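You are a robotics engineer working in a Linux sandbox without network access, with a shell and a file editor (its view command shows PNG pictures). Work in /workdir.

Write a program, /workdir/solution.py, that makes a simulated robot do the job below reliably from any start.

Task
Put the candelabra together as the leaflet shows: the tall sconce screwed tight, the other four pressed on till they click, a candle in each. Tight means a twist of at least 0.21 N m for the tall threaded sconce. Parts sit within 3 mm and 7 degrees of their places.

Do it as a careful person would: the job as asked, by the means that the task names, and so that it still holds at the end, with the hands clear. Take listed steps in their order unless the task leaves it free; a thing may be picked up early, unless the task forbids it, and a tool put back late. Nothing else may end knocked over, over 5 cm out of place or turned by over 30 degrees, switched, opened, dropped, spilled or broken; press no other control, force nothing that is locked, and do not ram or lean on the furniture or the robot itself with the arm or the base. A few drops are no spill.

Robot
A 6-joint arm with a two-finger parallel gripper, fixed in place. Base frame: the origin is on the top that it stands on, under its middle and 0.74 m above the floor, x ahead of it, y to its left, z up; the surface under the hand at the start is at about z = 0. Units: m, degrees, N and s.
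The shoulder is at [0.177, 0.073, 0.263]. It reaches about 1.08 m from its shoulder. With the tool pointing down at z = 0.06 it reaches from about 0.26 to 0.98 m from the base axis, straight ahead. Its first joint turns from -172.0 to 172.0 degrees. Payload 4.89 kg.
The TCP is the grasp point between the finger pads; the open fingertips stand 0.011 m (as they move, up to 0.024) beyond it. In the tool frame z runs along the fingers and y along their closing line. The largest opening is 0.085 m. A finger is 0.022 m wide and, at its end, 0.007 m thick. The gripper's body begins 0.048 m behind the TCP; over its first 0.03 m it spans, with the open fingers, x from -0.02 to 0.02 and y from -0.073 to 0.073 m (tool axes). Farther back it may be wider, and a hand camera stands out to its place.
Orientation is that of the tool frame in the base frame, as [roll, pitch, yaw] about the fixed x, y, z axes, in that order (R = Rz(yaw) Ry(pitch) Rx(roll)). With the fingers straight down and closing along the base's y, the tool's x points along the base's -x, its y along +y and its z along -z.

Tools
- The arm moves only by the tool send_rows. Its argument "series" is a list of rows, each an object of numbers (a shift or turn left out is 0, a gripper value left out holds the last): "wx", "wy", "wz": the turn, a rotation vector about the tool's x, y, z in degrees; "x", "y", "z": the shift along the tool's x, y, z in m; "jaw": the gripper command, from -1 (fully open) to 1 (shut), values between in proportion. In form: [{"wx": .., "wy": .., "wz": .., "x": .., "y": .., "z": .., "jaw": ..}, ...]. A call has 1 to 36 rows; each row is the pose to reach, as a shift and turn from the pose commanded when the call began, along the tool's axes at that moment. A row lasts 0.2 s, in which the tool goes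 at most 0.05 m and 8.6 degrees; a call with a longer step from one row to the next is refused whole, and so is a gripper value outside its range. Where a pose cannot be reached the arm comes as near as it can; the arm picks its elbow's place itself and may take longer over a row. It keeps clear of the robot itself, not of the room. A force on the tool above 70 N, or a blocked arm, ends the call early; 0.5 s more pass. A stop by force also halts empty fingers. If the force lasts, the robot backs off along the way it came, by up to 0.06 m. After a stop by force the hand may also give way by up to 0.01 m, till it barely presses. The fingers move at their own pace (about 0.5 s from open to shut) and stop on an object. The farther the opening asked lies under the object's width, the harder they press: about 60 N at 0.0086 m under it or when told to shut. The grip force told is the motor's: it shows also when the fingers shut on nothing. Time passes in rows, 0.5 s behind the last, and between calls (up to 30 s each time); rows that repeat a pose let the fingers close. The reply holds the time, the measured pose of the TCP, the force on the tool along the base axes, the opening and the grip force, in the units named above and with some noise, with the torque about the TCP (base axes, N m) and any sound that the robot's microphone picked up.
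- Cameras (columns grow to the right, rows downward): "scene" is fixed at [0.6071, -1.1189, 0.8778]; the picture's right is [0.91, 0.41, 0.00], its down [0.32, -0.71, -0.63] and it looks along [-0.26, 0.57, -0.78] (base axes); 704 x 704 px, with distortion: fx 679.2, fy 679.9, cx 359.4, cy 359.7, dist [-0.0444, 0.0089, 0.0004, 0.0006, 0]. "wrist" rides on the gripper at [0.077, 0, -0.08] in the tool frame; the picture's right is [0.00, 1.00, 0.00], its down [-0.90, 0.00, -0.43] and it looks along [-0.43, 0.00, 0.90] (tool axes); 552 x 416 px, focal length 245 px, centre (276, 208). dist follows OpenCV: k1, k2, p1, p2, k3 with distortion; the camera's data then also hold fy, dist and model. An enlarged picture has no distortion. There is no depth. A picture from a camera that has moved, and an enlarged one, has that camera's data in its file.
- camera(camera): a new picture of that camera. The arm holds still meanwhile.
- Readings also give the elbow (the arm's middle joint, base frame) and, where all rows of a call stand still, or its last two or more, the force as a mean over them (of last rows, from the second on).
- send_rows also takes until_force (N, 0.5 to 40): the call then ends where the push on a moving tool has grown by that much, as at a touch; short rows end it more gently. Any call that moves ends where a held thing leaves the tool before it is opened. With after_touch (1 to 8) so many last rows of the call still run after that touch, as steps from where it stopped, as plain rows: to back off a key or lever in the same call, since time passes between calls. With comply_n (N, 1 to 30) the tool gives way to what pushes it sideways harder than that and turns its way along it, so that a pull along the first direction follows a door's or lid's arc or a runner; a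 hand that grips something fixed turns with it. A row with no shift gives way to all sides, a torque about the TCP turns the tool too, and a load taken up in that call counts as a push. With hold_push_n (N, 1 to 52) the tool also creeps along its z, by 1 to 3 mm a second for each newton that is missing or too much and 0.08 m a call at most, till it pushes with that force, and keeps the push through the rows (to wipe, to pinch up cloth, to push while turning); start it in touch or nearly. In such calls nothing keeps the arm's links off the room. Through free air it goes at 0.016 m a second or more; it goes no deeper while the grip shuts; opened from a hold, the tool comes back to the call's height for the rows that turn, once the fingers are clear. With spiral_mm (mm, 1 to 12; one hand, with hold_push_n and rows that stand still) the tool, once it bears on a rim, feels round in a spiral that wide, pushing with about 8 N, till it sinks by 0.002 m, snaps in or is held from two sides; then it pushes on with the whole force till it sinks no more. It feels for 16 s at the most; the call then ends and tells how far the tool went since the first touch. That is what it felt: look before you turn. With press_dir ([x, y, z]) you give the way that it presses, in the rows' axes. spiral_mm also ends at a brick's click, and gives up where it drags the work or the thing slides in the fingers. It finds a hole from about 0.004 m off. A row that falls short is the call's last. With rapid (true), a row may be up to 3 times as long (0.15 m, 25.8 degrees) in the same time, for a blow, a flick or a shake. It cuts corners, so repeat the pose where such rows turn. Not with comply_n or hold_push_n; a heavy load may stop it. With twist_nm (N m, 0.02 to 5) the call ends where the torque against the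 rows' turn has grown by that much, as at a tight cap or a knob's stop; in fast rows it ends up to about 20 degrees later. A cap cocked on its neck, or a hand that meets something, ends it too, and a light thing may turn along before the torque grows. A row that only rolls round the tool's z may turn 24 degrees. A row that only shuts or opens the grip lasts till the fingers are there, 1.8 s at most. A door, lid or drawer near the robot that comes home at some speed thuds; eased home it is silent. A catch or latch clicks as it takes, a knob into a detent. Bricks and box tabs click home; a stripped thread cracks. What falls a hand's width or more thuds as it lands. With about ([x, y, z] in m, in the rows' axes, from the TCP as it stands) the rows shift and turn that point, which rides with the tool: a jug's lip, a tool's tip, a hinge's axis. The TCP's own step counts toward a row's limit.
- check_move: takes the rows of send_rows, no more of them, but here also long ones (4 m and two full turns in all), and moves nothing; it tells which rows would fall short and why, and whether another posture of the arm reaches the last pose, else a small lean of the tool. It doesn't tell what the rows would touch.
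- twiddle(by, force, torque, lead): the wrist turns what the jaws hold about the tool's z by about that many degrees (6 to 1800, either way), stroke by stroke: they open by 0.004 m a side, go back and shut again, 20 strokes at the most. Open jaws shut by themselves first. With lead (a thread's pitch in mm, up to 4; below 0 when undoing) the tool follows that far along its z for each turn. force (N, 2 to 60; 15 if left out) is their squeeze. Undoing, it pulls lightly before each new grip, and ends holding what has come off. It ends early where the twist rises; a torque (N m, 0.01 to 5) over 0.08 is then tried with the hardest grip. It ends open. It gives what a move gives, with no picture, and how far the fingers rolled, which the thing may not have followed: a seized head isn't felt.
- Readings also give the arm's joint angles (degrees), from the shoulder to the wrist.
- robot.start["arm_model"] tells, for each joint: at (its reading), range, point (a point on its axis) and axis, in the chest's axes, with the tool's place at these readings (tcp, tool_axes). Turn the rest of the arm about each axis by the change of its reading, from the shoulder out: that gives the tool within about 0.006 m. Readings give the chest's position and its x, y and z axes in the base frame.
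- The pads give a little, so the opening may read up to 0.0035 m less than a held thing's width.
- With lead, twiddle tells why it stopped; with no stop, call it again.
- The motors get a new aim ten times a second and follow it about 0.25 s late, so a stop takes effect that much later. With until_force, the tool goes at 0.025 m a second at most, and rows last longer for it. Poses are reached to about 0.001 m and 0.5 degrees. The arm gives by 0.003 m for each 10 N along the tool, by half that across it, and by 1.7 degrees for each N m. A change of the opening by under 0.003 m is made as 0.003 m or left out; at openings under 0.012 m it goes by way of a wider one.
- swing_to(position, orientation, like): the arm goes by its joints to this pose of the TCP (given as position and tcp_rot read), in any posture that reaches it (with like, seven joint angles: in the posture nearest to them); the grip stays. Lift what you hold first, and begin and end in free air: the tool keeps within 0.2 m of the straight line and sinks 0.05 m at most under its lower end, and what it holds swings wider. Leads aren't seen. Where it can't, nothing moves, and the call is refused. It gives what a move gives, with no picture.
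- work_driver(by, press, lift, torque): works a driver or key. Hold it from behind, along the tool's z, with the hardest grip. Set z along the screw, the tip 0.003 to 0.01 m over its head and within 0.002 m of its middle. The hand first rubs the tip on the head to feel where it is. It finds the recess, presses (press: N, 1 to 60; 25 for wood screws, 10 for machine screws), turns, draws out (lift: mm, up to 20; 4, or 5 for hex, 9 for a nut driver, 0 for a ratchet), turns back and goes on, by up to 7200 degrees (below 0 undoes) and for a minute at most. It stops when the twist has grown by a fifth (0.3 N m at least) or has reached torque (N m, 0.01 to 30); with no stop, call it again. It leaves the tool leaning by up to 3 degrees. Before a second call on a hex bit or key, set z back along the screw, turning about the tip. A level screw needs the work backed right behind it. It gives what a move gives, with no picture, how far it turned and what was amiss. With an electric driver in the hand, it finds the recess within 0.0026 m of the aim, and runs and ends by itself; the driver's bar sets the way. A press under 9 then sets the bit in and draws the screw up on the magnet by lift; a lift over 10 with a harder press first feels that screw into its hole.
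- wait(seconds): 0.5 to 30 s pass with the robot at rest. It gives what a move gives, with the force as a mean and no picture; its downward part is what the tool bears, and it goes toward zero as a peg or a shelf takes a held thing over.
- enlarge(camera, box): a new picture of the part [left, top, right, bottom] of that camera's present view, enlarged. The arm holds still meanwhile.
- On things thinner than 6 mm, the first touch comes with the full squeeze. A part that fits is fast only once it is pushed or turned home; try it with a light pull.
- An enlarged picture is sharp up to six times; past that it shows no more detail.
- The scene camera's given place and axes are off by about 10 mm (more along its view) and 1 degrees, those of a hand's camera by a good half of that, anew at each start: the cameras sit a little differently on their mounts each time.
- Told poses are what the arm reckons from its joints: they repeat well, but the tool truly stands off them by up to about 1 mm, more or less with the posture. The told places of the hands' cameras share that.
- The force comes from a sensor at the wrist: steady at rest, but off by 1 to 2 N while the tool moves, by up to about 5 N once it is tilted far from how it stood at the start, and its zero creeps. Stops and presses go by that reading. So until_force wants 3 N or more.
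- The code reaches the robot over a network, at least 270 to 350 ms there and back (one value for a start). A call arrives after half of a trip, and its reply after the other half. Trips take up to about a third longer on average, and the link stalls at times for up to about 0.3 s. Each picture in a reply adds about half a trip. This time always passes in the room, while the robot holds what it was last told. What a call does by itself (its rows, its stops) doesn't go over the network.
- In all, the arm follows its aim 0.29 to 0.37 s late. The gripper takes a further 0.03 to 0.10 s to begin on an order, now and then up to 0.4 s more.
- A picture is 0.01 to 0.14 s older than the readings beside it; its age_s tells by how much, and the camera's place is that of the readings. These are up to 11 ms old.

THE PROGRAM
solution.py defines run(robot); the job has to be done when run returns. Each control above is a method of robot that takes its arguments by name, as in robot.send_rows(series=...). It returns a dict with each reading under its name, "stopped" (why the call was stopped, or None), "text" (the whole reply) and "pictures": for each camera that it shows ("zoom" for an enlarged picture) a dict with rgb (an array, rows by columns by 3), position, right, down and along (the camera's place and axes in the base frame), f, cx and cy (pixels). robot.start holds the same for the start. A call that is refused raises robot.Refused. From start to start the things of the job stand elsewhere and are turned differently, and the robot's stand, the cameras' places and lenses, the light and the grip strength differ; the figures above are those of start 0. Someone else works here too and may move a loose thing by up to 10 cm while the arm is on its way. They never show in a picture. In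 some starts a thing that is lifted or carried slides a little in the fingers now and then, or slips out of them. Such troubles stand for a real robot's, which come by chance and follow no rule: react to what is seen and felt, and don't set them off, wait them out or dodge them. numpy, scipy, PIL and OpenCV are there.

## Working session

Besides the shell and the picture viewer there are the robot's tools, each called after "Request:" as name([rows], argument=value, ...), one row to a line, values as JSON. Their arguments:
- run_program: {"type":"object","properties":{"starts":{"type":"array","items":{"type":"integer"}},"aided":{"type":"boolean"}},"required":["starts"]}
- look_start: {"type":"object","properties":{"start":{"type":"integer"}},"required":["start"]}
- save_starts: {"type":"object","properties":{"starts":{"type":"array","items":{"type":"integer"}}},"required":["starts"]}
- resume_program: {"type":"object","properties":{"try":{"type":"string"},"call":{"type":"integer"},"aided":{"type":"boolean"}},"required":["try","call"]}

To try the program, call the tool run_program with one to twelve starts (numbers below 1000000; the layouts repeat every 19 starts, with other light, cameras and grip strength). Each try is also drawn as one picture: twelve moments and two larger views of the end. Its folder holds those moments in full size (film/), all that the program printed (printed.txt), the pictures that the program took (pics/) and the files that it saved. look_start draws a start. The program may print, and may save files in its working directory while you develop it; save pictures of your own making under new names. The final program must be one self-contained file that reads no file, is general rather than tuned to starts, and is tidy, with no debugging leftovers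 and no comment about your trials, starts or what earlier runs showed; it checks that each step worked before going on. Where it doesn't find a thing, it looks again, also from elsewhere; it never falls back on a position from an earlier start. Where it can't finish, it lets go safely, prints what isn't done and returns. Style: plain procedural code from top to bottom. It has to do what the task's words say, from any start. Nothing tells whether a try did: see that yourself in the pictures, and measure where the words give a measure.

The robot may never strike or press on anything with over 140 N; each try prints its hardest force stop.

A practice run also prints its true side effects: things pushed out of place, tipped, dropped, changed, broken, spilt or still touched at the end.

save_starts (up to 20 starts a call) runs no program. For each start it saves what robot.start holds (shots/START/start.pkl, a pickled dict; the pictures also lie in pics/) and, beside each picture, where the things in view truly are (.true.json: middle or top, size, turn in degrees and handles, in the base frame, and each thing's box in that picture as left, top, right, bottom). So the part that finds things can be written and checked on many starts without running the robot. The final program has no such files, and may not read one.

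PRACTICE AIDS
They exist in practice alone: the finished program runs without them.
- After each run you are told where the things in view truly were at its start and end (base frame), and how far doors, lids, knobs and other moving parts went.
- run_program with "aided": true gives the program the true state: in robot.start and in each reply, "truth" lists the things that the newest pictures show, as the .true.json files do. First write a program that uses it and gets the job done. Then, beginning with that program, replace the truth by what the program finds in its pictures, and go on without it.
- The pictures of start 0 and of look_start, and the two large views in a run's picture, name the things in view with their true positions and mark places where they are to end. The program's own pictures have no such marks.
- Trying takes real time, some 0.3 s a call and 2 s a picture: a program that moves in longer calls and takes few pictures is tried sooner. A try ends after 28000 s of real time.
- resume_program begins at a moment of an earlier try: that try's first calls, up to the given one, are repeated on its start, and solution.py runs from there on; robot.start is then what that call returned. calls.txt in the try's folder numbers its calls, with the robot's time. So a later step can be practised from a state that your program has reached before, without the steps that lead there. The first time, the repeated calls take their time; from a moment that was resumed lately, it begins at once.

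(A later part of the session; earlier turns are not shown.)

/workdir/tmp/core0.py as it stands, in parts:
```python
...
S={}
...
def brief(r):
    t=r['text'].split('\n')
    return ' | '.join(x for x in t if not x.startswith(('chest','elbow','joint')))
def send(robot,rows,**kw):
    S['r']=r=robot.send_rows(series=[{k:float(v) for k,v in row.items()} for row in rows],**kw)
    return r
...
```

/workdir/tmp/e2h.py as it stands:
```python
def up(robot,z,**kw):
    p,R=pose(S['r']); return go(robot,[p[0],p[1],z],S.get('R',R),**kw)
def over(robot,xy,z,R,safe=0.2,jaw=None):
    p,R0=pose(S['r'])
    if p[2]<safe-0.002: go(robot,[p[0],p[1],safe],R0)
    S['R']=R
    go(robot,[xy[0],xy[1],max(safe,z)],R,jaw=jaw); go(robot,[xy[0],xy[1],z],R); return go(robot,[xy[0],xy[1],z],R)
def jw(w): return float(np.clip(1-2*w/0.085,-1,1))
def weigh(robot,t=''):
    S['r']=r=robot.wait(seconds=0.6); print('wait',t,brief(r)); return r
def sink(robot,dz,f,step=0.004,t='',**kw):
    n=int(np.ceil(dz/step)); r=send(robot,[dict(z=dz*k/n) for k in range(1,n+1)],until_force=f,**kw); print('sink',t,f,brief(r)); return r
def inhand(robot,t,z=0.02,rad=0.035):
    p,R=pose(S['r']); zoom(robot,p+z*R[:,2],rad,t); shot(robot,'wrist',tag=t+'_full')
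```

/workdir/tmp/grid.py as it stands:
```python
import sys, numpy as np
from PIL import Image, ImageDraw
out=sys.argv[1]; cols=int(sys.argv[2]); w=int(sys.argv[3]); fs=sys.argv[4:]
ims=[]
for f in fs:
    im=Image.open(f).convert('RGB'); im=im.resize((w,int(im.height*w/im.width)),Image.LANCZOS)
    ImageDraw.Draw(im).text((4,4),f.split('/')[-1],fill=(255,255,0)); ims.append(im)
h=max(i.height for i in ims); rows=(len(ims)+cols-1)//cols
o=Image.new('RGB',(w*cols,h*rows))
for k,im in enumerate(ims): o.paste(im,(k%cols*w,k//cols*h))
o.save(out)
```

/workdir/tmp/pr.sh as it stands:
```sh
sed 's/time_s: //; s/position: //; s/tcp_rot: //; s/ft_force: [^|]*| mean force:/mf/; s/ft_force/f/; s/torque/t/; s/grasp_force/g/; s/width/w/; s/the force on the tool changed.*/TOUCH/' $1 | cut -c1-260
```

Request:
resume_program(try="011_start9", call=171)

```text
start 9: the program ran to its end; ended at 335 s after 54 calls; force stops 0; side effects: ca crown is still touched; picture: runs/012_start9/film.png
truly, at the start (base frame, m): iron candelabra foot middle [0.393, -0.571, 0.069], turned -115.0 degrees; long cross arm middle [0.215, -0.77, 0.018], turned 90.0 degrees; short red candle middle [0.38, -0.335, 0.068], turned 90.0 degrees; short red candle middle [0.38, -0.275, 0.068], turned 90.0 degrees; short cross arm middle [0.22, -0.315, 0.018], turned 90.0 degrees; short red candle middle [0.38, -0.215, 0.068], turned 90.0 degrees; short red candle middle [0.315, -0.305, 0.068], turned 90.0 degrees; oak spacer bead middle [0.327, -0.729, 0.025], turned 11.0 degrees; short red candle middle [0.315, -0.245, 0.068], turned 90.0 degrees; drip sconce middle [0.305, -0.835, 0.026], turned 90.0 degrees; drip sconce middle [0.435, -0.865, 0.017], turned 141.0 degrees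; drip sconce middle [0.38, -0.795, 0.026], turned 90.0 degrees; drip sconce middle [0.451, -0.748, 0.017], turned 119.0 degrees; tall threaded sconce middle [0.237, -0.182, 0.024], turned 42.0 degrees
truly, at the end (base frame, m): iron candelabra foot middle [0.315, -0.53, 0.069], turned -90.0 degrees; long cross arm middle [0.314, -0.53, 0.074], turned 90.0 degrees; short red candle middle [0.38, -0.335, 0.068], turned 90.0 degrees; short red candle middle [0.38, -0.275, 0.068], turned 90.0 degrees; short cross arm middle [0.314, -0.531, 0.116], turned 180.0 degrees; short red candle middle [0.38, -0.215, 0.068], turned 90.0 degrees; short red candle middle [0.315, -0.305, 0.068], turned 90.0 degrees; oak spacer bead middle [0.314, -0.531, 0.091], turned 11.0 degrees; short red candle middle [0.315, -0.245, 0.068], turned 90.0 degrees; drip sconce middle [0.305, -0.835, 0.026], turned 90.0 degrees; drip sconce middle [0.435, -0.865, 0.017], turned 141.0 degrees; drip sconce middle [0.38, -0.795, 0.026], turned 90.0 degrees; drip sconce middle [0.451, -0.748, 0.017], turned 119.0 degrees; tall threaded sconce middle [0.315, -0.53, 0.143], turned 165.0 degrees; blue felt board middle [0.295, -0.55, 0.018], turned 90.0 degrees; candelabra leaflet middle [0.013, -0.56, 0.133], turned 90.0 degrees
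force: 45.5
in hand [-0.00245024  0.00060739  0.01543494]
wait  time_s: 295.4 | position: [0.5623, -0.5001, 0.1039] | tcp_rot: [-179.9, -54.8, 179.9] | ft_force: [0.6, 0.2, -2.3] | mean force: [0.72, 0.18, -2.34] | torque: [-0.04, 0.13, 0.0] | width: 0.0281 | grasp_force: 46.1
go [ 0.5391 -0.5006  0.0282] time_s: 304.0 | position: [0.5397, -0.5013, 0.0352] | tcp_rot: [-179.9, 35.1, -179.9] | ft_force: [-0.9, 0.0, 1.2] | torque: [0.03, -0.13, 0.1] | width: 0.0281 | grasp_force: 46.3 | stopped in row 1: the force on the tool changed by as much as was asked; the commanded pose now lies on the row's line, as far along as the tool got
wait  time_s: 305.4 | position: [0.5397, -0.5013, 0.0353] | tcp_rot: [-179.9, 35.0, -179.9] | ft_force: [-0.6, -0.5, 0.7] | mean force: [-0.69, -0.31, 0.48] | torque: [0.03, -0.13, 0.1] | width: 0.0281 | grasp_force: 45.6
grip 0.045 time_s: 306.9 | position: [0.5397, -0.5013, 0.0352] | tcp_rot: [-179.9, 35.0, -179.9] | ft_force: [-1.1, -0.2, 0.4] | mean force: [-0.89, -0.21, 0.28] | torque: [0.04, -0.12, 0.09] | width: 0.0455 | grasp_force: 0.0
go [ 0.55 -0.5   0.04] time_s: 316.0 | position: [0.5506, -0.5003, 0.0405] | tcp_rot: [180.0, -0.1, 179.9] | ft_force: [-0.5, -0.3, 0.2] | torque: [0.04, -0.07, 0.03] | width: 0.0455 | grasp_force: 0.0
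grip 0 time_s: 318.1 | position: [0.5506, -0.5003, 0.0408] | tcp_rot: [179.8, 0.1, 179.8] | ft_force: [0.0, 0.6, 0.2] | mean force: [-0.18, 0.19, 0.32] | torque: [0.01, -0.05, 0.02] | width: 0.0281 | grasp_force: 46.1
wait  time_s: 321.6 | position: [0.5504, -0.5, 0.1995] | tcp_rot: [179.9, 0.2, -179.7] | ft_force: [0.2, -0.6, -2.3] | mean force: [0.06, -0.56, -2.41] | torque: [0.08, 0.02, 0.0] | width: 0.0281 | grasp_force: 46.5
wait  time_s: 330.4 | position: [0.3155, -0.5308, 0.18] | tcp_rot: [-180.0, -0.1, 179.9] | ft_force: [0.0, -0.3, -0.8] | mean force: [0.12, -0.29, -0.87] | torque: [0.03, -0.01, 0.01] | width: 0.0281 | grasp_force: 46.2
sink  5 time_s: 332.7 | position: [0.3159, -0.5304, 0.1623] | tcp_rot: [-180.0, 0.2, 179.9] | ft_force: [0.2, -0.9, -1.9] | torque: [0.0, -0.08, 0.01] | width: 0.0281 | grasp_force: 46.2 | stopped in row 7: the force on the tool changed by as much as was asked; the commanded pose now lies on the row's line, as far along as the tool got
wait  time_s: 334.2 | position: [0.3159, -0.5305, 0.1623] | tcp_rot: [-180.0, 0.3, 179.9] | ft_force: [1.6, 2.1, -2.1] | mean force: [0.99, 1.25, -2.16] | torque: [-0.01, -0.06, 0.0] | width: 0.0281 | grasp_force: 46.0
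```

```bash
cd /workdir; bash tmp/pr.sh runs/012_start9/printed.txt | head -12; ls runs/012_start9/pics; tail -3 runs/012_start9/calls.txt; python3 tmp/grid.py tmp/g.png 4 450 $(ls runs/012_start9/pics/*.png | tail -13)
```

```text
ok [ -72.4   -2.5    0.   127.9    5.3  -30.1 -109.1] [-72.6, -2.4, 0.0, 128.0, 5.3, -29.9, -109.3]
refused [-67.9  -7.1   0.  129.1  61.9  29.9 -86.2] it found no way there; nothing moved
refused [-69.2  -5.7   0.  128.8  44.9  11.9 -93.1] it found no way there; nothing moved
refused [-70.2  -4.7   0.  128.5  33.   -0.7 -97.9] it found no way there; nothing moved
ok [ -70.9   -4.     0.   128.3   24.7   -9.5 -101.2] [-71.0, -4.2, 0.0, 128.5, 24.9, -9.5, -101.2]
refused [-66.3  -8.7   0.  129.5  81.3  50.5 -78.3] it found no way there; nothing moved
refused [-67.7  -7.3   0.  129.1  64.3  32.5 -85.2] it found no way there; nothing moved
refused [-68.6  -6.3   0.  128.9  52.4  19.9 -90. ] it found no way there; nothing moved
ok [-69.3  -5.6   0.  128.7  44.1  11.1 -93.4] [-69.4, -5.7, 0.0, 128.7, 44.2, 11.3, -93.4]
ok [-64.7 -10.3   0.  129.9 100.7  71.1 -70.5] [-64.7, -10.4, 0.0, 129.9, 100.8, 71.3, -70.5]
ok [-63.3 -11.8   0.  130.2 118.5  90.  -63.3] [-63.3, -11.7, 0.0, 130.3, 118.5, 90.2, -63.2]
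sink  4 279.9 | [0.5502, -0.5004, 0.0319] | [-179.8, 0.1, -179.6] | f: [-0.4, 0.5, 0.9] | t: [-0.05, -0.03, 0.01] | w: 0.0281 | g: 45.8 | stopped in row 4: TOUCH
205_wrist.json
205_wrist.png
226_zoom.json
226_zoom.png
230_zoom.json
230_zoom.png
235_zoom.json
235_zoom.png
236_wrist.json
236_wrist.png
239_scene.json
239_scene.png
244_zoom.json
244_zoom.png
246_zoom.json
246_zoom.png
252_zoom.json
252_zoom.png
253_wrist.json
253_wrist.png
257_zoom.json
257_zoom.png
258_wrist.json
258_wrist.png
262_zoom.json
262_zoom.png
263_wrist.json
263_wrist.png
217 334.2 s wait
218 334.6 s enlarge
219 335.1 s camera
```

View /workdir/tmp/g.png

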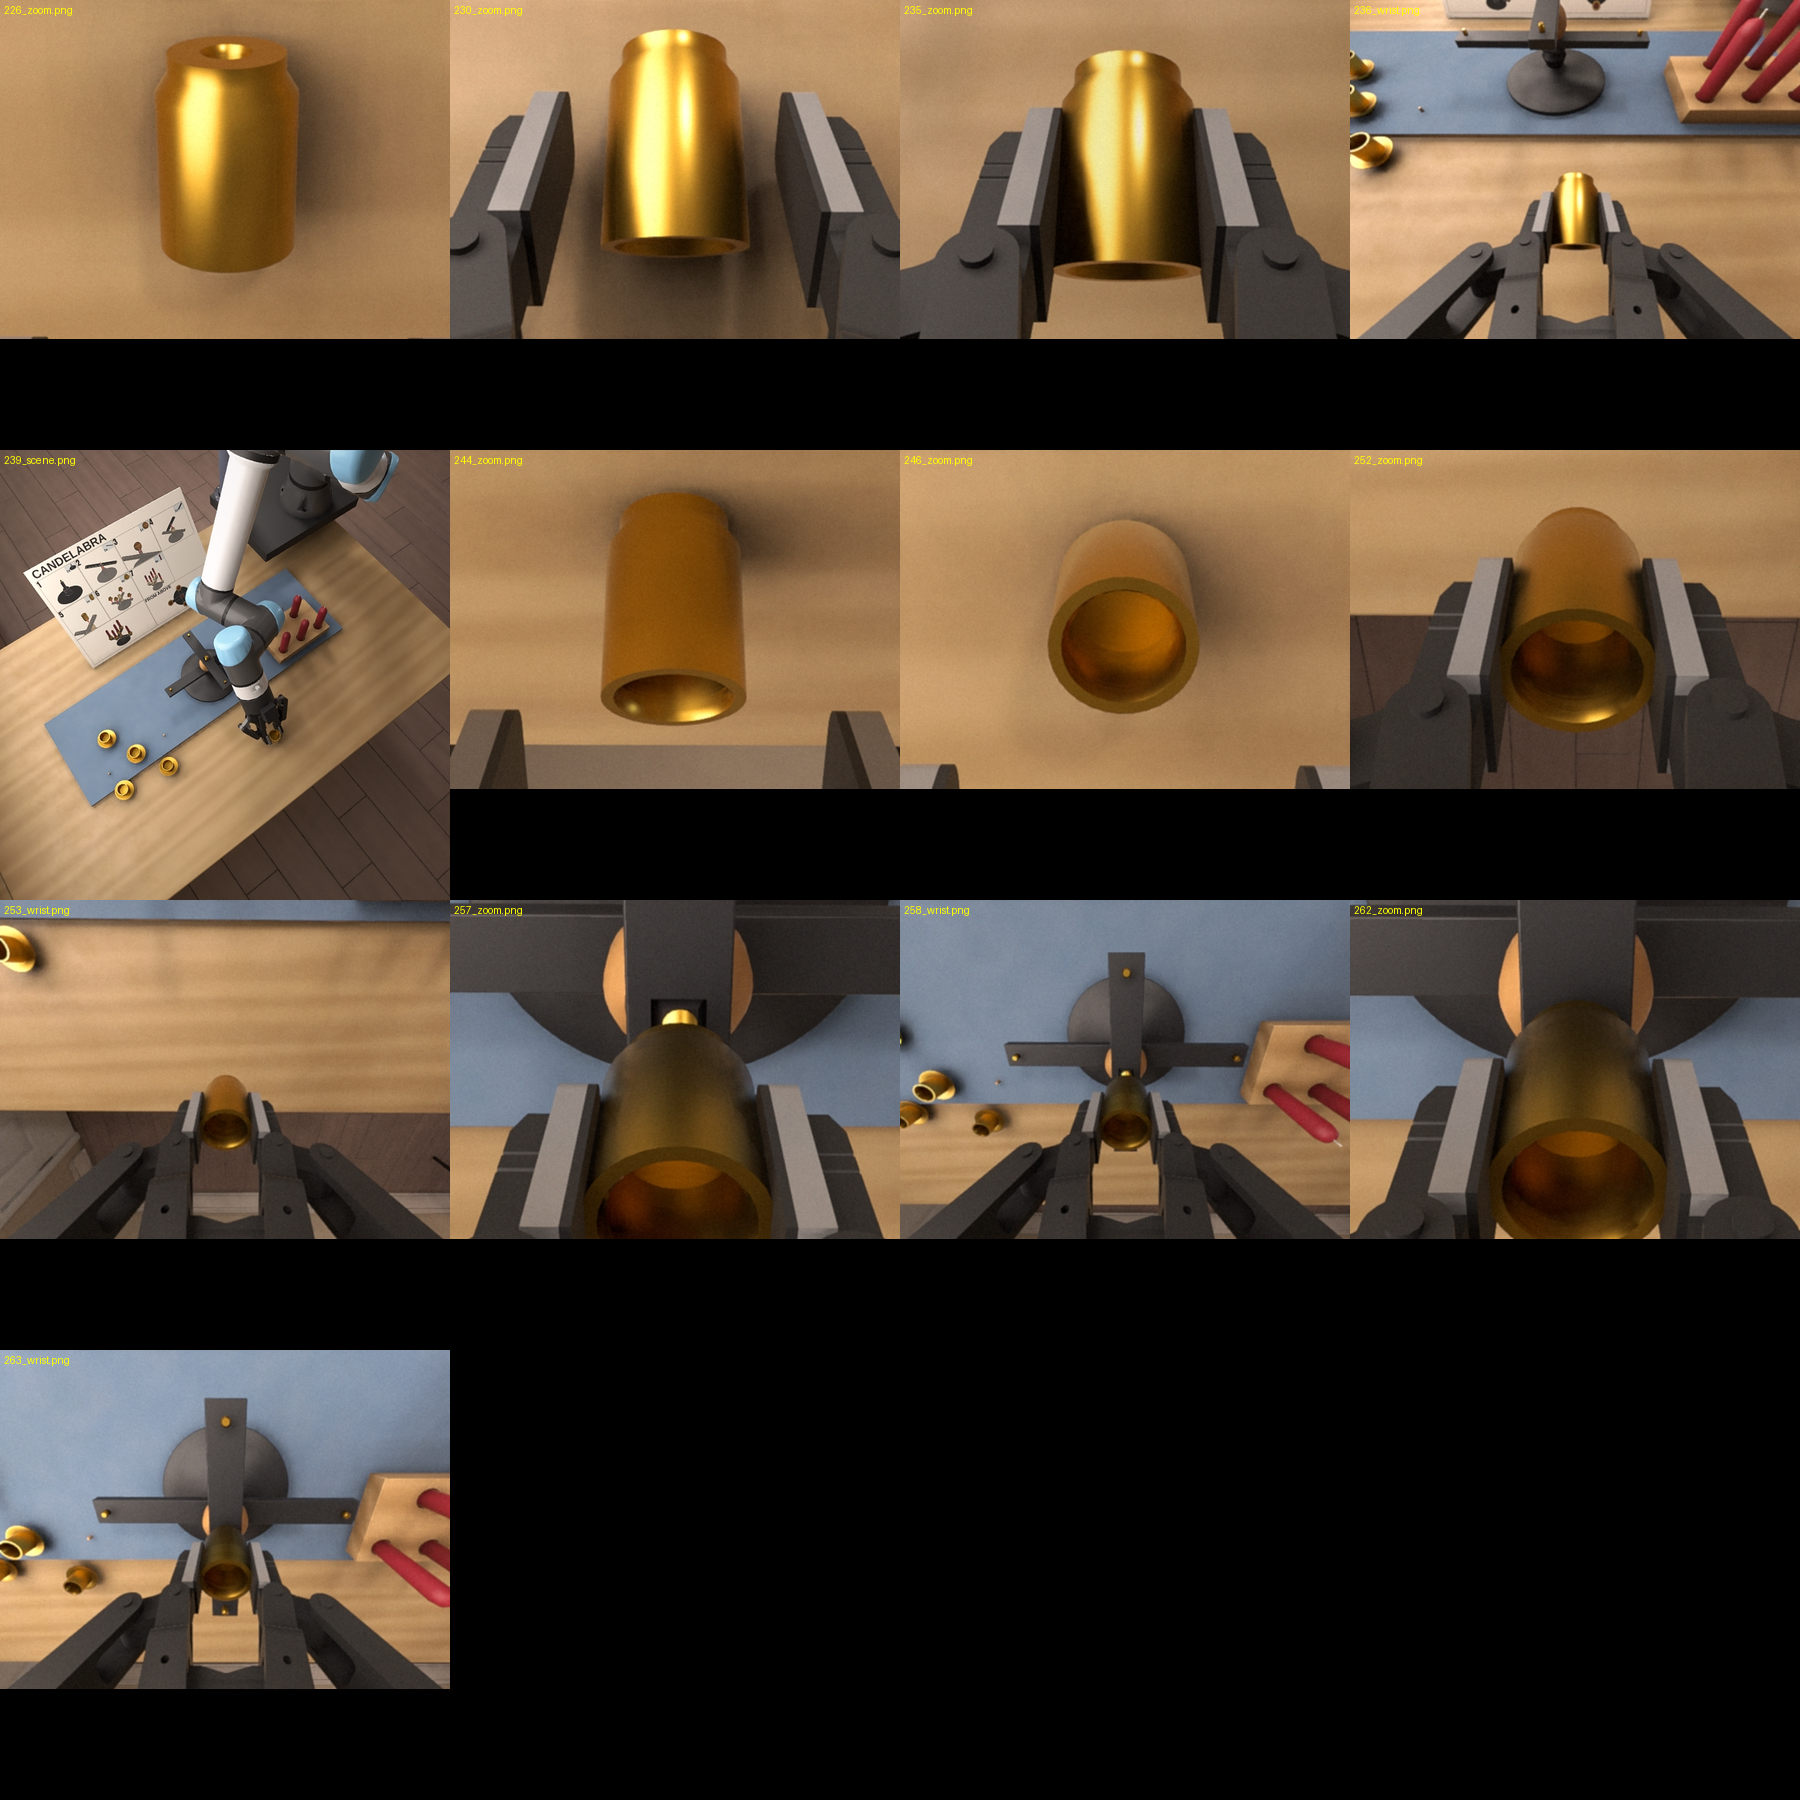

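```bash
cd /workdir; cat > tmp/e6.py <<'E'
def run(robot):
    S['r']=robot.wait(seconds=0.5)
    r=send(robot,[{}]*5,hold_push_n=6); print(brief(r))
    for k in range(24):
        r=send(robot,[dict(wz=5),dict(wz=10),dict(wz=15),dict(wz=15),dict(wz=15),dict(wz=15)] ,twist_nm=0.4); print(k,r['joint angles'][6],brief(r))
        if r['stopped'] or r['joint angles'][6]>155: break
    weigh(robot); inhand(robot,'on',0.04)
    S['r']=r=robot.twiddle(by=720,force=30,torque=0.35,lead=1.25); print(brief(r))
    weigh(robot); inhand(robot,'on',0.04)
E
cat tmp/core0.py tmp/e2h.py tmp/e6.py > solution.py
```

```text
(no output)
```

Request:
resume_program(try="012_start9", call=219)

```text
start 9: the program ran to its end; ended at 438 s after 25 calls; force stops 0; side effects: none; picture: runs/013_start9/film.png
truly, at the start (base frame, m): iron candelabra foot middle [0.393, -0.571, 0.069], turned -115.0 degrees; long cross arm middle [0.215, -0.77, 0.018], turned 90.0 degrees; short red candle middle [0.38, -0.335, 0.068], turned 90.0 degrees; short red candle middle [0.38, -0.275, 0.068], turned 90.0 degrees; short cross arm middle [0.22, -0.315, 0.018], turned 90.0 degrees; short red candle middle [0.38, -0.215, 0.068], turned 90.0 degrees; short red candle middle [0.315, -0.305, 0.068], turned 90.0 degrees; oak spacer bead middle [0.327, -0.729, 0.025], turned 11.0 degrees; short red candle middle [0.315, -0.245, 0.068], turned 90.0 degrees; drip sconce middle [0.305, -0.835, 0.026], turned 90.0 degrees; drip sconce middle [0.435, -0.865, 0.017], turned 141.0 degrees; drip sconce middle [0.38, -0.795, 0.026], turned 90.0 degrees; drip sconce middle [0.451, -0.748, 0.017], turned 119.0 degrees; tall threaded sconce middle [0.237, -0.182, 0.024], turned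 42.0 degrees
truly, at the end (base frame, m): iron candelabra foot middle [0.315, -0.53, 0.069], turned -90.0 degrees; long cross arm middle [0.315, -0.53, 0.074], turned 90.0 degrees; short red candle middle [0.38, -0.335, 0.068], turned 90.0 degrees; short red candle middle [0.38, -0.275, 0.068], turned 90.0 degrees; short cross arm middle [0.315, -0.531, 0.116], turned 180.0 degrees; short red candle middle [0.38, -0.215, 0.068], turned 90.0 degrees; short red candle middle [0.315, -0.305, 0.068], turned 90.0 degrees; oak spacer bead middle [0.315, -0.531, 0.091], turned 11.0 degrees; short red candle middle [0.315, -0.245, 0.068], turned 90.0 degrees; drip sconce middle [0.305, -0.835, 0.026], turned 90.0 degrees; drip sconce middle [0.436, -0.865, 0.017], turned 141.0 degrees; drip sconce middle [0.38, -0.795, 0.026], turned 90.0 degrees; drip sconce middle [0.451, -0.748, 0.017], turned 119.0 degrees; tall threaded sconce middle [0.315, -0.53, 0.14], turned -74.0 degrees; blue felt board middle [0.295, -0.55, 0.018], turned 90.0 degrees; candelabra leaflet middle [0.013, -0.56, 0.133], turned 90.0 degrees
] | torque: [-0.05, 0.0, 0.0] | width: 0.0281 | grasp_force: 46.0
8 57.7 time_s: 356.2 | position: [0.3147, -0.5307, 0.1664] | tcp_rot: [179.9, 0.4, 45.0] | ft_force: [-2.6, -2.7, 0.1] | mean force: [-2.04, -2.5, -0.03] | torque: [-0.08, 0.03, 0.0] | width: 0.0281 | grasp_force: 45.0
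9 72.7 time_s: 358.5 | position: [0.3144, -0.5308, 0.1661] | tcp_rot: [179.9, 0.4, 30.0] | ft_force: [-2.4, -3.0, 0.2] | mean force: [-2.37, -2.98, 0.18] | torque: [-0.05, 0.06, 0.0] | width: 0.0281 | grasp_force: 45.4
10 87.5 time_s: 360.7 | position: [0.3144, -0.5308, 0.1662] | tcp_rot: [-179.9, 0.3, 15.1] | ft_force: [-3.2, 0.3, 0.6] | mean force: [-3.17, -0.04, 0.85] | torque: [0.11, 0.05, 0.0] | width: 0.0281 | grasp_force: 45.6
11 102.7 time_s: 362.9 | position: [0.3143, -0.5305, 0.1659] | tcp_rot: [179.6, 0.4, 0.0] | ft_force: [-4.6, -0.2, 0.6] | mean force: [-4.61, 0.0, 0.71] | torque: [0.07, 0.17, 0.0] | width: 0.0281 | grasp_force: 45.1
12 117.3 time_s: 365.1 | position: [0.3144, -0.5305, 0.166] | tcp_rot: [179.9, 0.2, -14.8] | ft_force: [-3.4, 1.4, 1.0] | mean force: [-3.57, 1.15, 0.89] | torque: [0.14, 0.1, 0.01] | width: 0.0281 | grasp_force: 45.5
13 132.3 time_s: 367.4 | position: [0.314, -0.5304, 0.1659] | tcp_rot: [179.9, 0.3, -29.8] | ft_force: [-3.4, 1.8, 0.6] | mean force: [-3.54, 1.83, 0.72] | torque: [0.14, 0.14, 0.0] | width: 0.0281 | grasp_force: 45.6
14 147.5 time_s: 369.6 | position: [0.3147, -0.53, 0.1661] | tcp_rot: [180.0, 0.3, -44.9] | ft_force: [-2.2, 1.3, 1.3] | mean force: [-2.58, 1.42, 1.22] | torque: [0.11, 0.05, 0.0] | width: 0.0281 | grasp_force: 45.4
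15 162.3 time_s: 371.8 | position: [0.3147, -0.5299, 0.1663] | tcp_rot: [180.0, 0.3, -59.7] | ft_force: [-2.3, 4.4, 3.2] | mean force: [-2.48, 3.99, 3.03] | torque: [0.26, 0.08, 0.0] | width: 0.0281 | grasp_force: 46.2
wait  time_s: 373.2 | position: [0.3147, -0.5299, 0.1663] | tcp_rot: [180.0, 0.3, -59.7] | ft_force: [-2.1, 4.0, 3.2] | mean force: [-2.23, 4.27, 3.08] | torque: [0.3, 0.1, 0.01] | width: 0.0281 | grasp_force: 45.8
time_s: 435.8 | position: [0.3157, -0.5305, 0.1632] | tcp_rot: [-180.0, 1.1, 120.6] | ft_force: [-0.3, 0.0, -0.8] | mean force: [-0.26, -0.16, -0.78] | torque: [-0.01, -0.05, 0.01] | width: 0.0424 | grasp_force: 0.1 | fingers rolled: 720.0 | strokes: 6
wait  time_s: 437.2 | position: [0.3157, -0.5305, 0.1632] | tcp_rot: [-180.0, 1.1, 120.6] | ft_force: [-0.3, -0.2, -0.9] | mean force: [-0.26, -0.2, -0.83] | torque: [0.03, -0.04, 0.0] | width: 0.0424 | grasp_force: 0.0
```

```bash
cd /workdir; cat runs/013_start9/printed.txt | sed 's/time_s: //; s/position: //; s/tcp_rot: //; s/ft_force: [^|]*| mean force:/mf/' | cut -c1-400
```

```text
336.2 | [0.3149, -0.5306, 0.1673] | [-179.8, -0.2, 180.0] | mf [-0.13, 0.31, 3.4] | torque: [0.04, -0.01, 0.01] | width: 0.0281 | grasp_force: 45.8
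0 -62.8 338.5 | [0.3151, -0.5303, 0.1673] | [180.0, -0.1, 165.4] | mf [-0.19, 1.32, 5.53] | torque: [0.12, -0.06, 0.0] | width: 0.0281 | grasp_force: 45.2
1 -47.9 340.7 | [0.3153, -0.5304, 0.1673] | [179.8, 0.0, 150.4] | mf [0.59, 2.18, 5.51] | torque: [0.13, -0.12, 0.02] | width: 0.0281 | grasp_force: 45.4
2 -32.8 342.9 | [0.3157, -0.5312, 0.1662] | [-179.8, 0.2, 135.4] | mf [2.52, -2.02, 0.87] | torque: [-0.06, -0.11, 0.0] | width: 0.0281 | grasp_force: 45.5
3 -17.8 345.1 | [0.3156, -0.531, 0.1662] | [-180.0, 0.6, 120.4] | mf [2.17, -2.98, -0.04] | torque: [-0.07, -0.12, 0.0] | width: 0.0281 | grasp_force: 45.6
4 -2.7 347.4 | [0.3153, -0.5312, 0.166] | [180.0, 0.7, 105.2] | mf [1.53, -2.3, 1.63] | torque: [-0.11, -0.12, 0.01] | width: 0.0281 | grasp_force: 45.7
5 12.3 349.6 | [0.3146, -0.5311, 0.1662] | [179.8, 0.5, 90.1] | mf [1.21, -2.59, 0.37] | torque: [-0.17, -0.05, 0.01] | width: 0.0281 | grasp_force: 45.3
6 27.4 351.8 | [0.315, -0.5313, 0.166] | [180.0, 0.3, 75.1] | mf [-0.17, -1.07, -0.08] | torque: [-0.03, 0.03, -0.01] | width: 0.0281 | grasp_force: 45.0
7 42.6 354.0 | [0.3147, -0.5312, 0.166] | [179.9, 0.4, 59.9] | mf [-1.83, -2.95, -0.34] | torque: [-0.05, 0.0, 0.0] | width: 0.0281 | grasp_force: 46.0
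8 57.7 356.2 | [0.3147, -0.5307, 0.1664] | [179.9, 0.4, 45.0] | mf [-2.04, -2.5, -0.03] | torque: [-0.08, 0.03, 0.0] | width: 0.0281 | grasp_force: 45.0
9 72.7 358.5 | [0.3144, -0.5308, 0.1661] | [179.9, 0.4, 30.0] | mf [-2.37, -2.98, 0.18] | torque: [-0.05, 0.06, 0.0] | width: 0.0281 | grasp_force: 45.4
10 87.5 360.7 | [0.3144, -0.5308, 0.1662] | [-179.9, 0.3, 15.1] | mf [-3.17, -0.04, 0.85] | torque: [0.11, 0.05, 0.0] | width: 0.0281 | grasp_force: 45.6
11 102.7 362.9 | [0.3143, -0.5305, 0.1659] | [179.6, 0.4, 0.0] | mf [-4.61, 0.0, 0.71] | torque: [0.07, 0.17, 0.0] | width: 0.0281 | grasp_force: 45.1
12 117.3 365.1 | [0.3144, -0.5305, 0.166] | [179.9, 0.2, -14.8] | mf [-3.57, 1.15, 0.89] | torque: [0.14, 0.1, 0.01] | width: 0.0281 | grasp_force: 45.5
13 132.3 367.4 | [0.314, -0.5304, 0.1659] | [179.9, 0.3, -29.8] | mf [-3.54, 1.83, 0.72] | torque: [0.14, 0.14, 0.0] | width: 0.0281 | grasp_force: 45.6
14 147.5 369.6 | [0.3147, -0.53, 0.1661] | [180.0, 0.3, -44.9] | mf [-2.58, 1.42, 1.22] | torque: [0.11, 0.05, 0.0] | width: 0.0281 | grasp_force: 45.4
15 162.3 371.8 | [0.3147, -0.5299, 0.1663] | [180.0, 0.3, -59.7] | mf [-2.48, 3.99, 3.03] | torque: [0.26, 0.08, 0.0] | width: 0.0281 | grasp_force: 46.2
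wait  373.2 | [0.3147, -0.5299, 0.1663] | [180.0, 0.3, -59.7] | mf [-2.23, 4.27, 3.08] | torque: [0.3, 0.1, 0.01] | width: 0.0281 | grasp_force: 45.8
435.8 | [0.3157, -0.5305, 0.1632] | [-180.0, 1.1, 120.6] | mf [-0.26, -0.16, -0.78] | torque: [-0.01, -0.05, 0.01] | width: 0.0424 | grasp_force: 0.1 | fingers rolled: 720.0 | strokes: 6
wait  437.2 | [0.3157, -0.5305, 0.1632] | [-180.0, 1.1, 120.6] | mf [-0.26, -0.2, -0.83] | torque: [0.03, -0.04, 0.0] | width: 0.0424 | grasp_force: 0.0
```

```bash
cd /workdir; ls runs/013_start9/pics; tail -8 runs/013_start9/calls.txt; python3 tmp/grid.py tmp/g.png 3 552 $(ls runs/013_start9/pics/*.png | tail -4) $(ls runs/013_start9/film/*.png | tail -1)
```

```text
259_wrist.json
259_wrist.png
281_zoom.json
281_zoom.png
282_wrist.json
282_wrist.png
286_zoom.json
286_zoom.png
287_wrist.json
287_wrist.png
237 371.8 s send_rows
238 373.2 s wait
239 373.6 s enlarge
240 374.1 s camera
241 435.8 s twiddle
242 437.2 s wait
243 437.6 s enlarge
244 438.1 s camera
```

View /workdir/tmp/g.png

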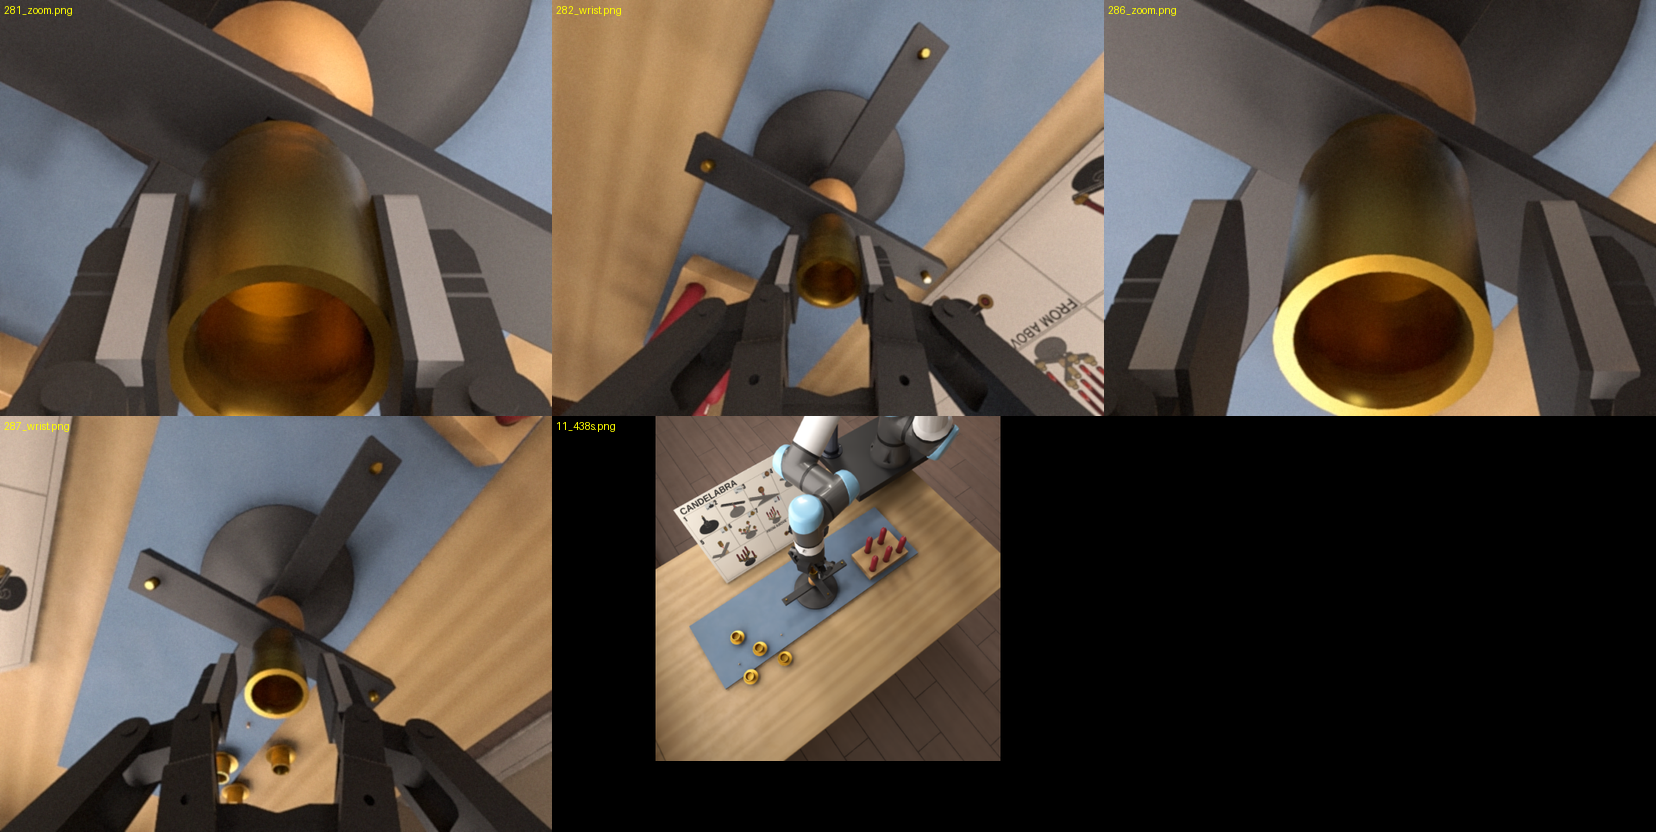

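```bash
cd /workdir; tail -7 runs/012_start9/calls.txt; cat >> tmp/e2h.py <<'E'
def truth(robot,name,cam='wrist'):
    r=robot.camera(camera=cam); t=r['truth']; t=t['things'] if isinstance(t,dict) else t
    print('   truth',[(x['centre'],x['yaw'],x['tilt'],x['foot_top_z']) for x in t if name in x['name']])
E
cat > tmp/e6.py <<'E'
def run(robot):
    S['r']=robot.wait(seconds=0.5); truth(robot,'tall')
    for k in range(12):
        r=send(robot,[dict(z=0.008 if k==0 else 0.0012)]*4); print(k,brief(r)); truth(robot,'tall')
        if r['ft_force'][2]>12: break
    weigh(robot); truth(robot,'tall')
    for k in range(8):
        r=send(robot,[dict(wz=10),dict(wz=20),dict(wz=28),dict(wz=28),dict(wz=28),dict(wz=28)] ,twist_nm=0.4); print(k,r['joint angles'][6],brief(r));  truth(robot,'tall')
    for k in range(4):
        S['r']=r=robot.twiddle(by=360,force=30,torque=0.35,lead=1.25); print(brief(r)); truth(robot,'tall')
E
cat tmp/core0.py tmp/e2h.py tmp/e6.py > solution.py
```

```text
213 328.3 s enlarge
214 328.8 s camera
215 330.4 s wait
216 332.7 s send_rows
217 334.2 s wait
218 334.6 s enlarge
219 335.1 s camera
```

Request:
resume_program(try="012_start9", call=215, aided=true)

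```text
start 9: the program ran to its end; ended at 394 s after 52 calls; force stops 0; side effects: none; picture: runs/014_start9/film.png
truly, at the start (base frame, m): iron candelabra foot middle [0.393, -0.571, 0.069], turned -115.0 degrees; long cross arm middle [0.215, -0.77, 0.018], turned 90.0 degrees; short red candle middle [0.38, -0.335, 0.068], turned 90.0 degrees; short red candle middle [0.38, -0.275, 0.068], turned 90.0 degrees; short cross arm middle [0.22, -0.315, 0.018], turned 90.0 degrees; short red candle middle [0.38, -0.215, 0.068], turned 90.0 degrees; short red candle middle [0.315, -0.305, 0.068], turned 90.0 degrees; oak spacer bead middle [0.327, -0.729, 0.025], turned 11.0 degrees; short red candle middle [0.315, -0.245, 0.068], turned 90.0 degrees; drip sconce middle [0.305, -0.835, 0.026], turned 90.0 degrees; drip sconce middle [0.435, -0.865, 0.017], turned 141.0 degrees; drip sconce middle [0.38, -0.795, 0.026], turned 90.0 degrees; drip sconce middle [0.451, -0.748, 0.017], turned 119.0 degrees; tall threaded sconce middle [0.237, -0.182, 0.024], turned 42.0 degrees
truly, at the end (base frame, m): iron candelabra foot middle [0.315, -0.53, 0.069], turned -90.0 degrees; long cross arm middle [0.315, -0.53, 0.074], turned 90.0 degrees; short red candle middle [0.38, -0.335, 0.068], turned 90.0 degrees; short red candle middle [0.38, -0.275, 0.068], turned 90.0 degrees; short cross arm middle [0.314, -0.531, 0.116], turned 180.0 degrees; short red candle middle [0.38, -0.215, 0.068], turned 90.0 degrees; short red candle middle [0.315, -0.305, 0.068], turned 90.0 degrees; oak spacer bead middle [0.314, -0.531, 0.091], turned 11.0 degrees; short red candle middle [0.315, -0.245, 0.068], turned 90.0 degrees; drip sconce middle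 [0.305, -0.835, 0.026], turned 90.0 degrees; drip sconce middle [0.435, -0.865, 0.017], turned 141.0 degrees; drip sconce middle [0.38, -0.795, 0.026], turned 90.0 degrees; drip sconce middle [0.451, -0.748, 0.017], turned 119.0 degrees; tall threaded sconce middle [0.535, -0.547, 0.015], turned 165.0 degrees; blue felt board middle [0.295, -0.55, 0.018], turned 90.0 degrees; candelabra leaflet middle [0.013, -0.56, 0.133], turned 90.0 degrees
.3149, -0.5304, 0.1536] | tcp_rot: [179.6, 0.2, 40.1] | ft_force: [-0.3, -0.6, 0.0] | mean force: [-0.29, -0.6, 0.1] | torque: [0.07, -0.04, 0.0] | width: 0.0 | grasp_force: 35.5
   truth [([0.535, -0.547, 0.015], 165.0, 90, [0.0, 0.029])]
5 90.3 time_s: 375.7 | position: [0.3149, -0.5305, 0.1536] | tcp_rot: [179.6, 0.1, 12.3] | ft_force: [-0.1, -0.5, -0.4] | mean force: [-0.22, -0.38, -0.17] | torque: [0.07, -0.03, 0.0] | width: 0.0 | grasp_force: 35.5
   truth [([0.535, -0.547, 0.015], 165.0, 90, [0.0, 0.029])]
6 118.6 time_s: 378.4 | position: [0.3149, -0.5306, 0.1536] | tcp_rot: [179.6, 0.1, -16.0] | ft_force: [-0.9, 0.3, 2.2] | mean force: [-0.62, 0.32, 2.42] | torque: [0.07, -0.08, 0.02] | width: 0.0 | grasp_force: 36.1
   truth [([0.535, -0.547, 0.015], 165.0, 90, [0.0, 0.029])]
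7 146.5 time_s: 381.2 | position: [0.3149, -0.5304, 0.1536] | tcp_rot: [179.9, -0.4, -44.1] | ft_force: [-0.2, -0.4, 0.3] | mean force: [-0.43, -0.02, 1.57] | torque: [0.05, -0.04, -0.01] | width: 0.0 | grasp_force: 36.0
   truth [([0.535, -0.547, 0.015], 165.0, 90, [0.0, 0.029])]
time_s: 384.3 | position: [0.3149, -0.5304, 0.1536] | tcp_rot: [179.9, -0.4, -44.0] | ft_force: [-0.2, -0.2, -0.1] | mean force: [-0.34, -0.35, 0.11] | torque: [0.02, -0.04, -0.01] | width: 0.0 | grasp_force: 35.7 | fingers rolled: 0.0 | strokes: 0 | stopped: the jaws are shut, and hold nothing
   truth [([0.535, -0.547, 0.015], 165.0, 90, [0.0, 0.029])]
time_s: 387.3 | position: [0.3149, -0.5304, 0.1536] | tcp_rot: [179.9, -0.4, -44.0] | ft_force: [-0.4, -0.2, 0.1] | mean force: [-0.35, -0.3, 0.1] | torque: [0.02, -0.06, -0.01] | width: 0.0 | grasp_force: 36.0 | fingers rolled: 0.0 | strokes: 0 | stopped: the jaws are shut, and hold nothing
   truth [([0.535, -0.547, 0.015], 165.0, 90, [0.0, 0.029])]
time_s: 390.4 | position: [0.3149, -0.5304, 0.1536] | tcp_rot: [179.9, -0.4, -44.0] | ft_force: [-0.3, -0.1, -0.1] | mean force: [-0.42, -0.35, 0.09] | torque: [0.0, -0.04, 0.0] | width: 0.0 | grasp_force: 35.9 | fingers rolled: 0.0 | strokes: 0 | stopped: the jaws are shut, and hold nothing
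   truth [([0.535, -0.547, 0.015], 165.0, 90, [0.0, 0.029])]
time_s: 393.4 | position: [0.3149, -0.5304, 0.1536] | tcp_rot: [179.9, -0.4, -44.0] | ft_force: [-0.2, -0.4, 0.0] | mean force: [-0.41, -0.36, 0.07] | torque: [0.05, -0.04, -0.01] | width: 0.0 | grasp_force: 35.9 | fingers rolled: 0.0 | strokes: 0 | stopped: the jaws are shut, and hold nothing
   truth [([0.535, -0.547, 0.015], 165.0, 90, [0.0, 0.029])]
```

```bash
cd /workdir; cat runs/014_start9/printed.txt | sed 's/time_s: //; s/position: //; s/tcp_rot: //; s/ft_force: [^|]*| mean force:/mf/' | cut -c1-500
```

```text
   truth [([0.535, -0.547, 0.015], 165.0, 90, [0.0, 0.029])]
0 331.1 | [0.3148, -0.5305, 0.166] | [-179.7, 0.1, -179.9] | mf [-0.16, -0.41, 0.42] | torque: [0.07, -0.03, 0.01] | width: 0.0 | grasp_force: 35.8
   truth [([0.535, -0.547, 0.015], 165.0, 90, [0.0, 0.029])]
1 333.5 | [0.3149, -0.5304, 0.1648] | [-179.7, 0.1, -179.9] | mf [-0.22, -0.33, 0.5] | torque: [0.05, -0.04, 0.01] | width: 0.0 | grasp_force: 35.1
   truth [([0.535, -0.547, 0.015], 165.0, 90, [0.0, 0.029])]
2 335.9 | [0.3151, -0.5305, 0.1641] | [-179.7, 0.1, -179.9] | mf [-0.35, -0.14, 0.42] | torque: [0.01, -0.06, 0.01] | width: 0.0 | grasp_force: 35.6
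   truth [([0.535, -0.547, 0.015], 165.0, 90, [0.0, 0.029])]
3 338.2 | [0.3151, -0.5303, 0.1631] | [-179.7, 0.1, -179.9] | mf [-0.25, 0.1, 0.44] | torque: [-0.05, -0.06, 0.02] | width: 0.0 | grasp_force: 35.4
   truth [([0.535, -0.547, 0.015], 165.0, 90, [0.0, 0.029])]
4 340.6 | [0.3149, -0.5302, 0.1621] | [-179.7, 0.1, -179.9] | mf [-0.72, -0.14, 0.5] | torque: [0.0, -0.13, 0.01] | width: 0.0 | grasp_force: 36.2
   truth [([0.535, -0.547, 0.015], 165.0, 90, [0.0, 0.029])]
5 342.9 | [0.3148, -0.5305, 0.1604] | [-179.7, 0.1, -179.9] | mf [-0.35, -0.28, 0.59] | torque: [0.02, 0.01, 0.01] | width: 0.0 | grasp_force: 35.5
   truth [([0.535, -0.547, 0.015], 165.0, 90, [0.0, 0.029])]
6 345.3 | [0.3148, -0.5304, 0.1592] | [-179.7, 0.1, -179.9] | mf [-0.27, -0.23, 0.51] | torque: [-0.01, -0.05, 0.01] | width: 0.0 | grasp_force: 36.3
   truth [([0.535, -0.547, 0.015], 165.0, 90, [0.0, 0.029])]
7 347.7 | [0.315, -0.5302, 0.1583] | [-179.7, 0.1, -179.9] | mf [-0.32, -0.38, 0.38] | torque: [0.04, -0.05, 0.02] | width: 0.0 | grasp_force: 36.3
   truth [([0.535, -0.547, 0.015], 165.0, 90, [0.0, 0.029])]
8 350.0 | [0.3148, -0.5303, 0.1571] | [-179.7, 0.1, -179.9] | mf [-0.16, -0.24, 0.38] | torque: [0.03, -0.02, 0.0] | width: 0.0 | grasp_force: 36.1
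   truth [([0.535, -0.547, 0.015], 165.0, 90, [0.0, 0.029])]
9 352.4 | [0.315, -0.5304, 0.1556] | [-179.7, 0.1, -179.9] | mf [-0.14, -0.49, 0.35] | torque: [0.01, -0.02, 0.01] | width: 0.0 | grasp_force: 35.4
   truth [([0.535, -0.547, 0.015], 165.0, 90, [0.0, 0.029])]
10 354.8 | [0.3152, -0.5304, 0.1548] | [-179.7, 0.1, -179.9] | mf [-0.2, -0.43, 0.33] | torque: [0.03, -0.03, 0.01] | width: 0.0 | grasp_force: 35.8
   truth [([0.535, -0.547, 0.015], 165.0, 90, [0.0, 0.029])]
11 357.1 | [0.315, -0.5304, 0.1536] | [-179.7, 0.1, -179.9] | mf [-0.27, -0.62, 0.51] | torque: [0.1, -0.02, 0.01] | width: 0.0 | grasp_force: 36.0
   truth [([0.535, -0.547, 0.015], 165.0, 90, [0.0, 0.029])]
wait  359.1 | [0.315, -0.5304, 0.1536] | [-179.7, 0.1, -179.9] | mf [-0.26, -0.66, 0.62] | torque: [0.08, -0.04, 0.0] | width: 0.0 | grasp_force: 35.4
   truth [([0.535, -0.547, 0.015], 165.0, 90, [0.0, 0.029])]
0 -49.6 361.9 | [0.3149, -0.5304, 0.1536] | [-179.8, 0.1, 152.1] | mf [-0.33, -0.3, 0.45] | torque: [0.02, -0.05, -0.01] | width: 0.0 | grasp_force: 35.9
   truth [([0.535, -0.547, 0.015], 165.0, 90, [0.0, 0.029])]
1 -21.6 364.6 | [0.3149, -0.5302, 0.1536] | [-179.8, 0.5, 124.1] | mf [-0.17, -0.5, 0.06] | torque: [0.07, -0.03, 0.0] | width: 0.0 | grasp_force: 35.5
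   truth [([0.535, -0.547, 0.015], 165.0, 90, [0.0, 0.029])]
2 6.7 367.4 | [0.315, -0.5303, 0.1536] | [-179.9, 0.5, 95.9] | mf [-0.23, -0.43, -0.03] | torque: [0.02, -0.08, 0.0] | width: 0.0 | grasp_force: 36.1
   truth [([0.535, -0.547, 0.015], 165.0, 90, [0.0, 0.029])]
3 34.4 370.2 | [0.3149, -0.5304, 0.1536] | [179.6, 0.2, 68.0] | mf [-0.25, -0.26, 0.24] | torque: [0.02, -0.04, 0.0] | width: 0.0 | grasp_force: 35.8
   truth [([0.535, -0.547, 0.015], 165.0, 90, [0.0, 0.029])]
4 62.4 372.9 | [0.3149, -0.5304, 0.1536] | [179.6, 0.2, 40.1] | mf [-0.29, -0.6, 0.1] | torque: [0.07, -0.04, 0.0] | width: 0.0 | grasp_force: 35.5
   truth [([0.535, -0.547, 0.015], 165.0, 90, [0.0, 0.029])]
5 90.3 375.7 | [0.3149, -0.5305, 0.1536] | [179.6, 0.1, 12.3] | mf [-0.22, -0.38, -0.17] | torque: [0.07, -0.03, 0.0] | width: 0.0 | grasp_force: 35.5
   truth [([0.535, -0.547, 0.015], 165.0, 90, [0.0, 0.029])]
6 118.6 378.4 | [0.3149, -0.5306, 0.1536] | [179.6, 0.1, -16.0] | mf [-0.62, 0.32, 2.42] | torque: [0.07, -0.08, 0.02] | width: 0.0 | grasp_force: 36.1
   truth [([0.535, -0.547, 0.015], 165.0, 90, [0.0, 0.029])]
7 146.5 381.2 | [0.3149, -0.5304, 0.1536] | [179.9, -0.4, -44.1] | mf [-0.43, -0.02, 1.57] | torque: [0.05, -0.04, -0.01] | width: 0.0 | grasp_force: 36.0
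   truth [([0.535, -0.547, 0.015], 165.0, 90, [0.0, 0.029])]
384.3 | [0.3149, -0.5304, 0.1536] | [179.9, -0.4, -44.0] | mf [-0.34, -0.35, 0.11] | torque: [0.02, -0.04, -0.01] | width: 0.0 | grasp_force: 35.7 | fingers rolled: 0.0 | strokes: 0 | stopped: the jaws are shut, and hold nothing
   truth [([0.535, -0.547, 0.015], 165.0, 90, [0.0, 0.029])]
387.3 | [0.3149, -0.5304, 0.1536] | [179.9, -0.4, -44.0] | mf [-0.35, -0.3, 0.1] | torque: [0.02, -0.06, -0.01] | width: 0.0 | grasp_force: 36.0 | fingers rolled: 0.0 | strokes: 0 | stopped: the jaws are shut, and hold nothing
   truth [([0.535, -0.547, 0.015], 165.0, 90, [0.0, 0.029])]
390.4 | [0.3149, -0.5304, 0.1536] | [179.9, -0.4, -44.0] | mf [-0.42, -0.35, 0.09] | torque: [0.0, -0.04, 0.0] | width: 0.0 | grasp_force: 35.9 | fingers rolled: 0.0 | strokes: 0 | stopped: the jaws are shut, and hold nothing
   truth [([0.535, -0.547, 0.015], 165.0, 90, [0.0, 0.029])]
393.4 | [0.3149, -0.5304, 0.1536] | [179.9, -0.4, -44.0] | mf [-0.41, -0.36, 0.07] | torque: [0.05, -0.04, -0.01] | width: 0.0 | grasp_force: 35.9 | fingers rolled: 0.0 | strokes: 0 | stopped: the jaws are shut, and hold nothing
   truth [([0.535, -0.547, 0.015], 165.0, 90, [0.0, 0.029])]
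```

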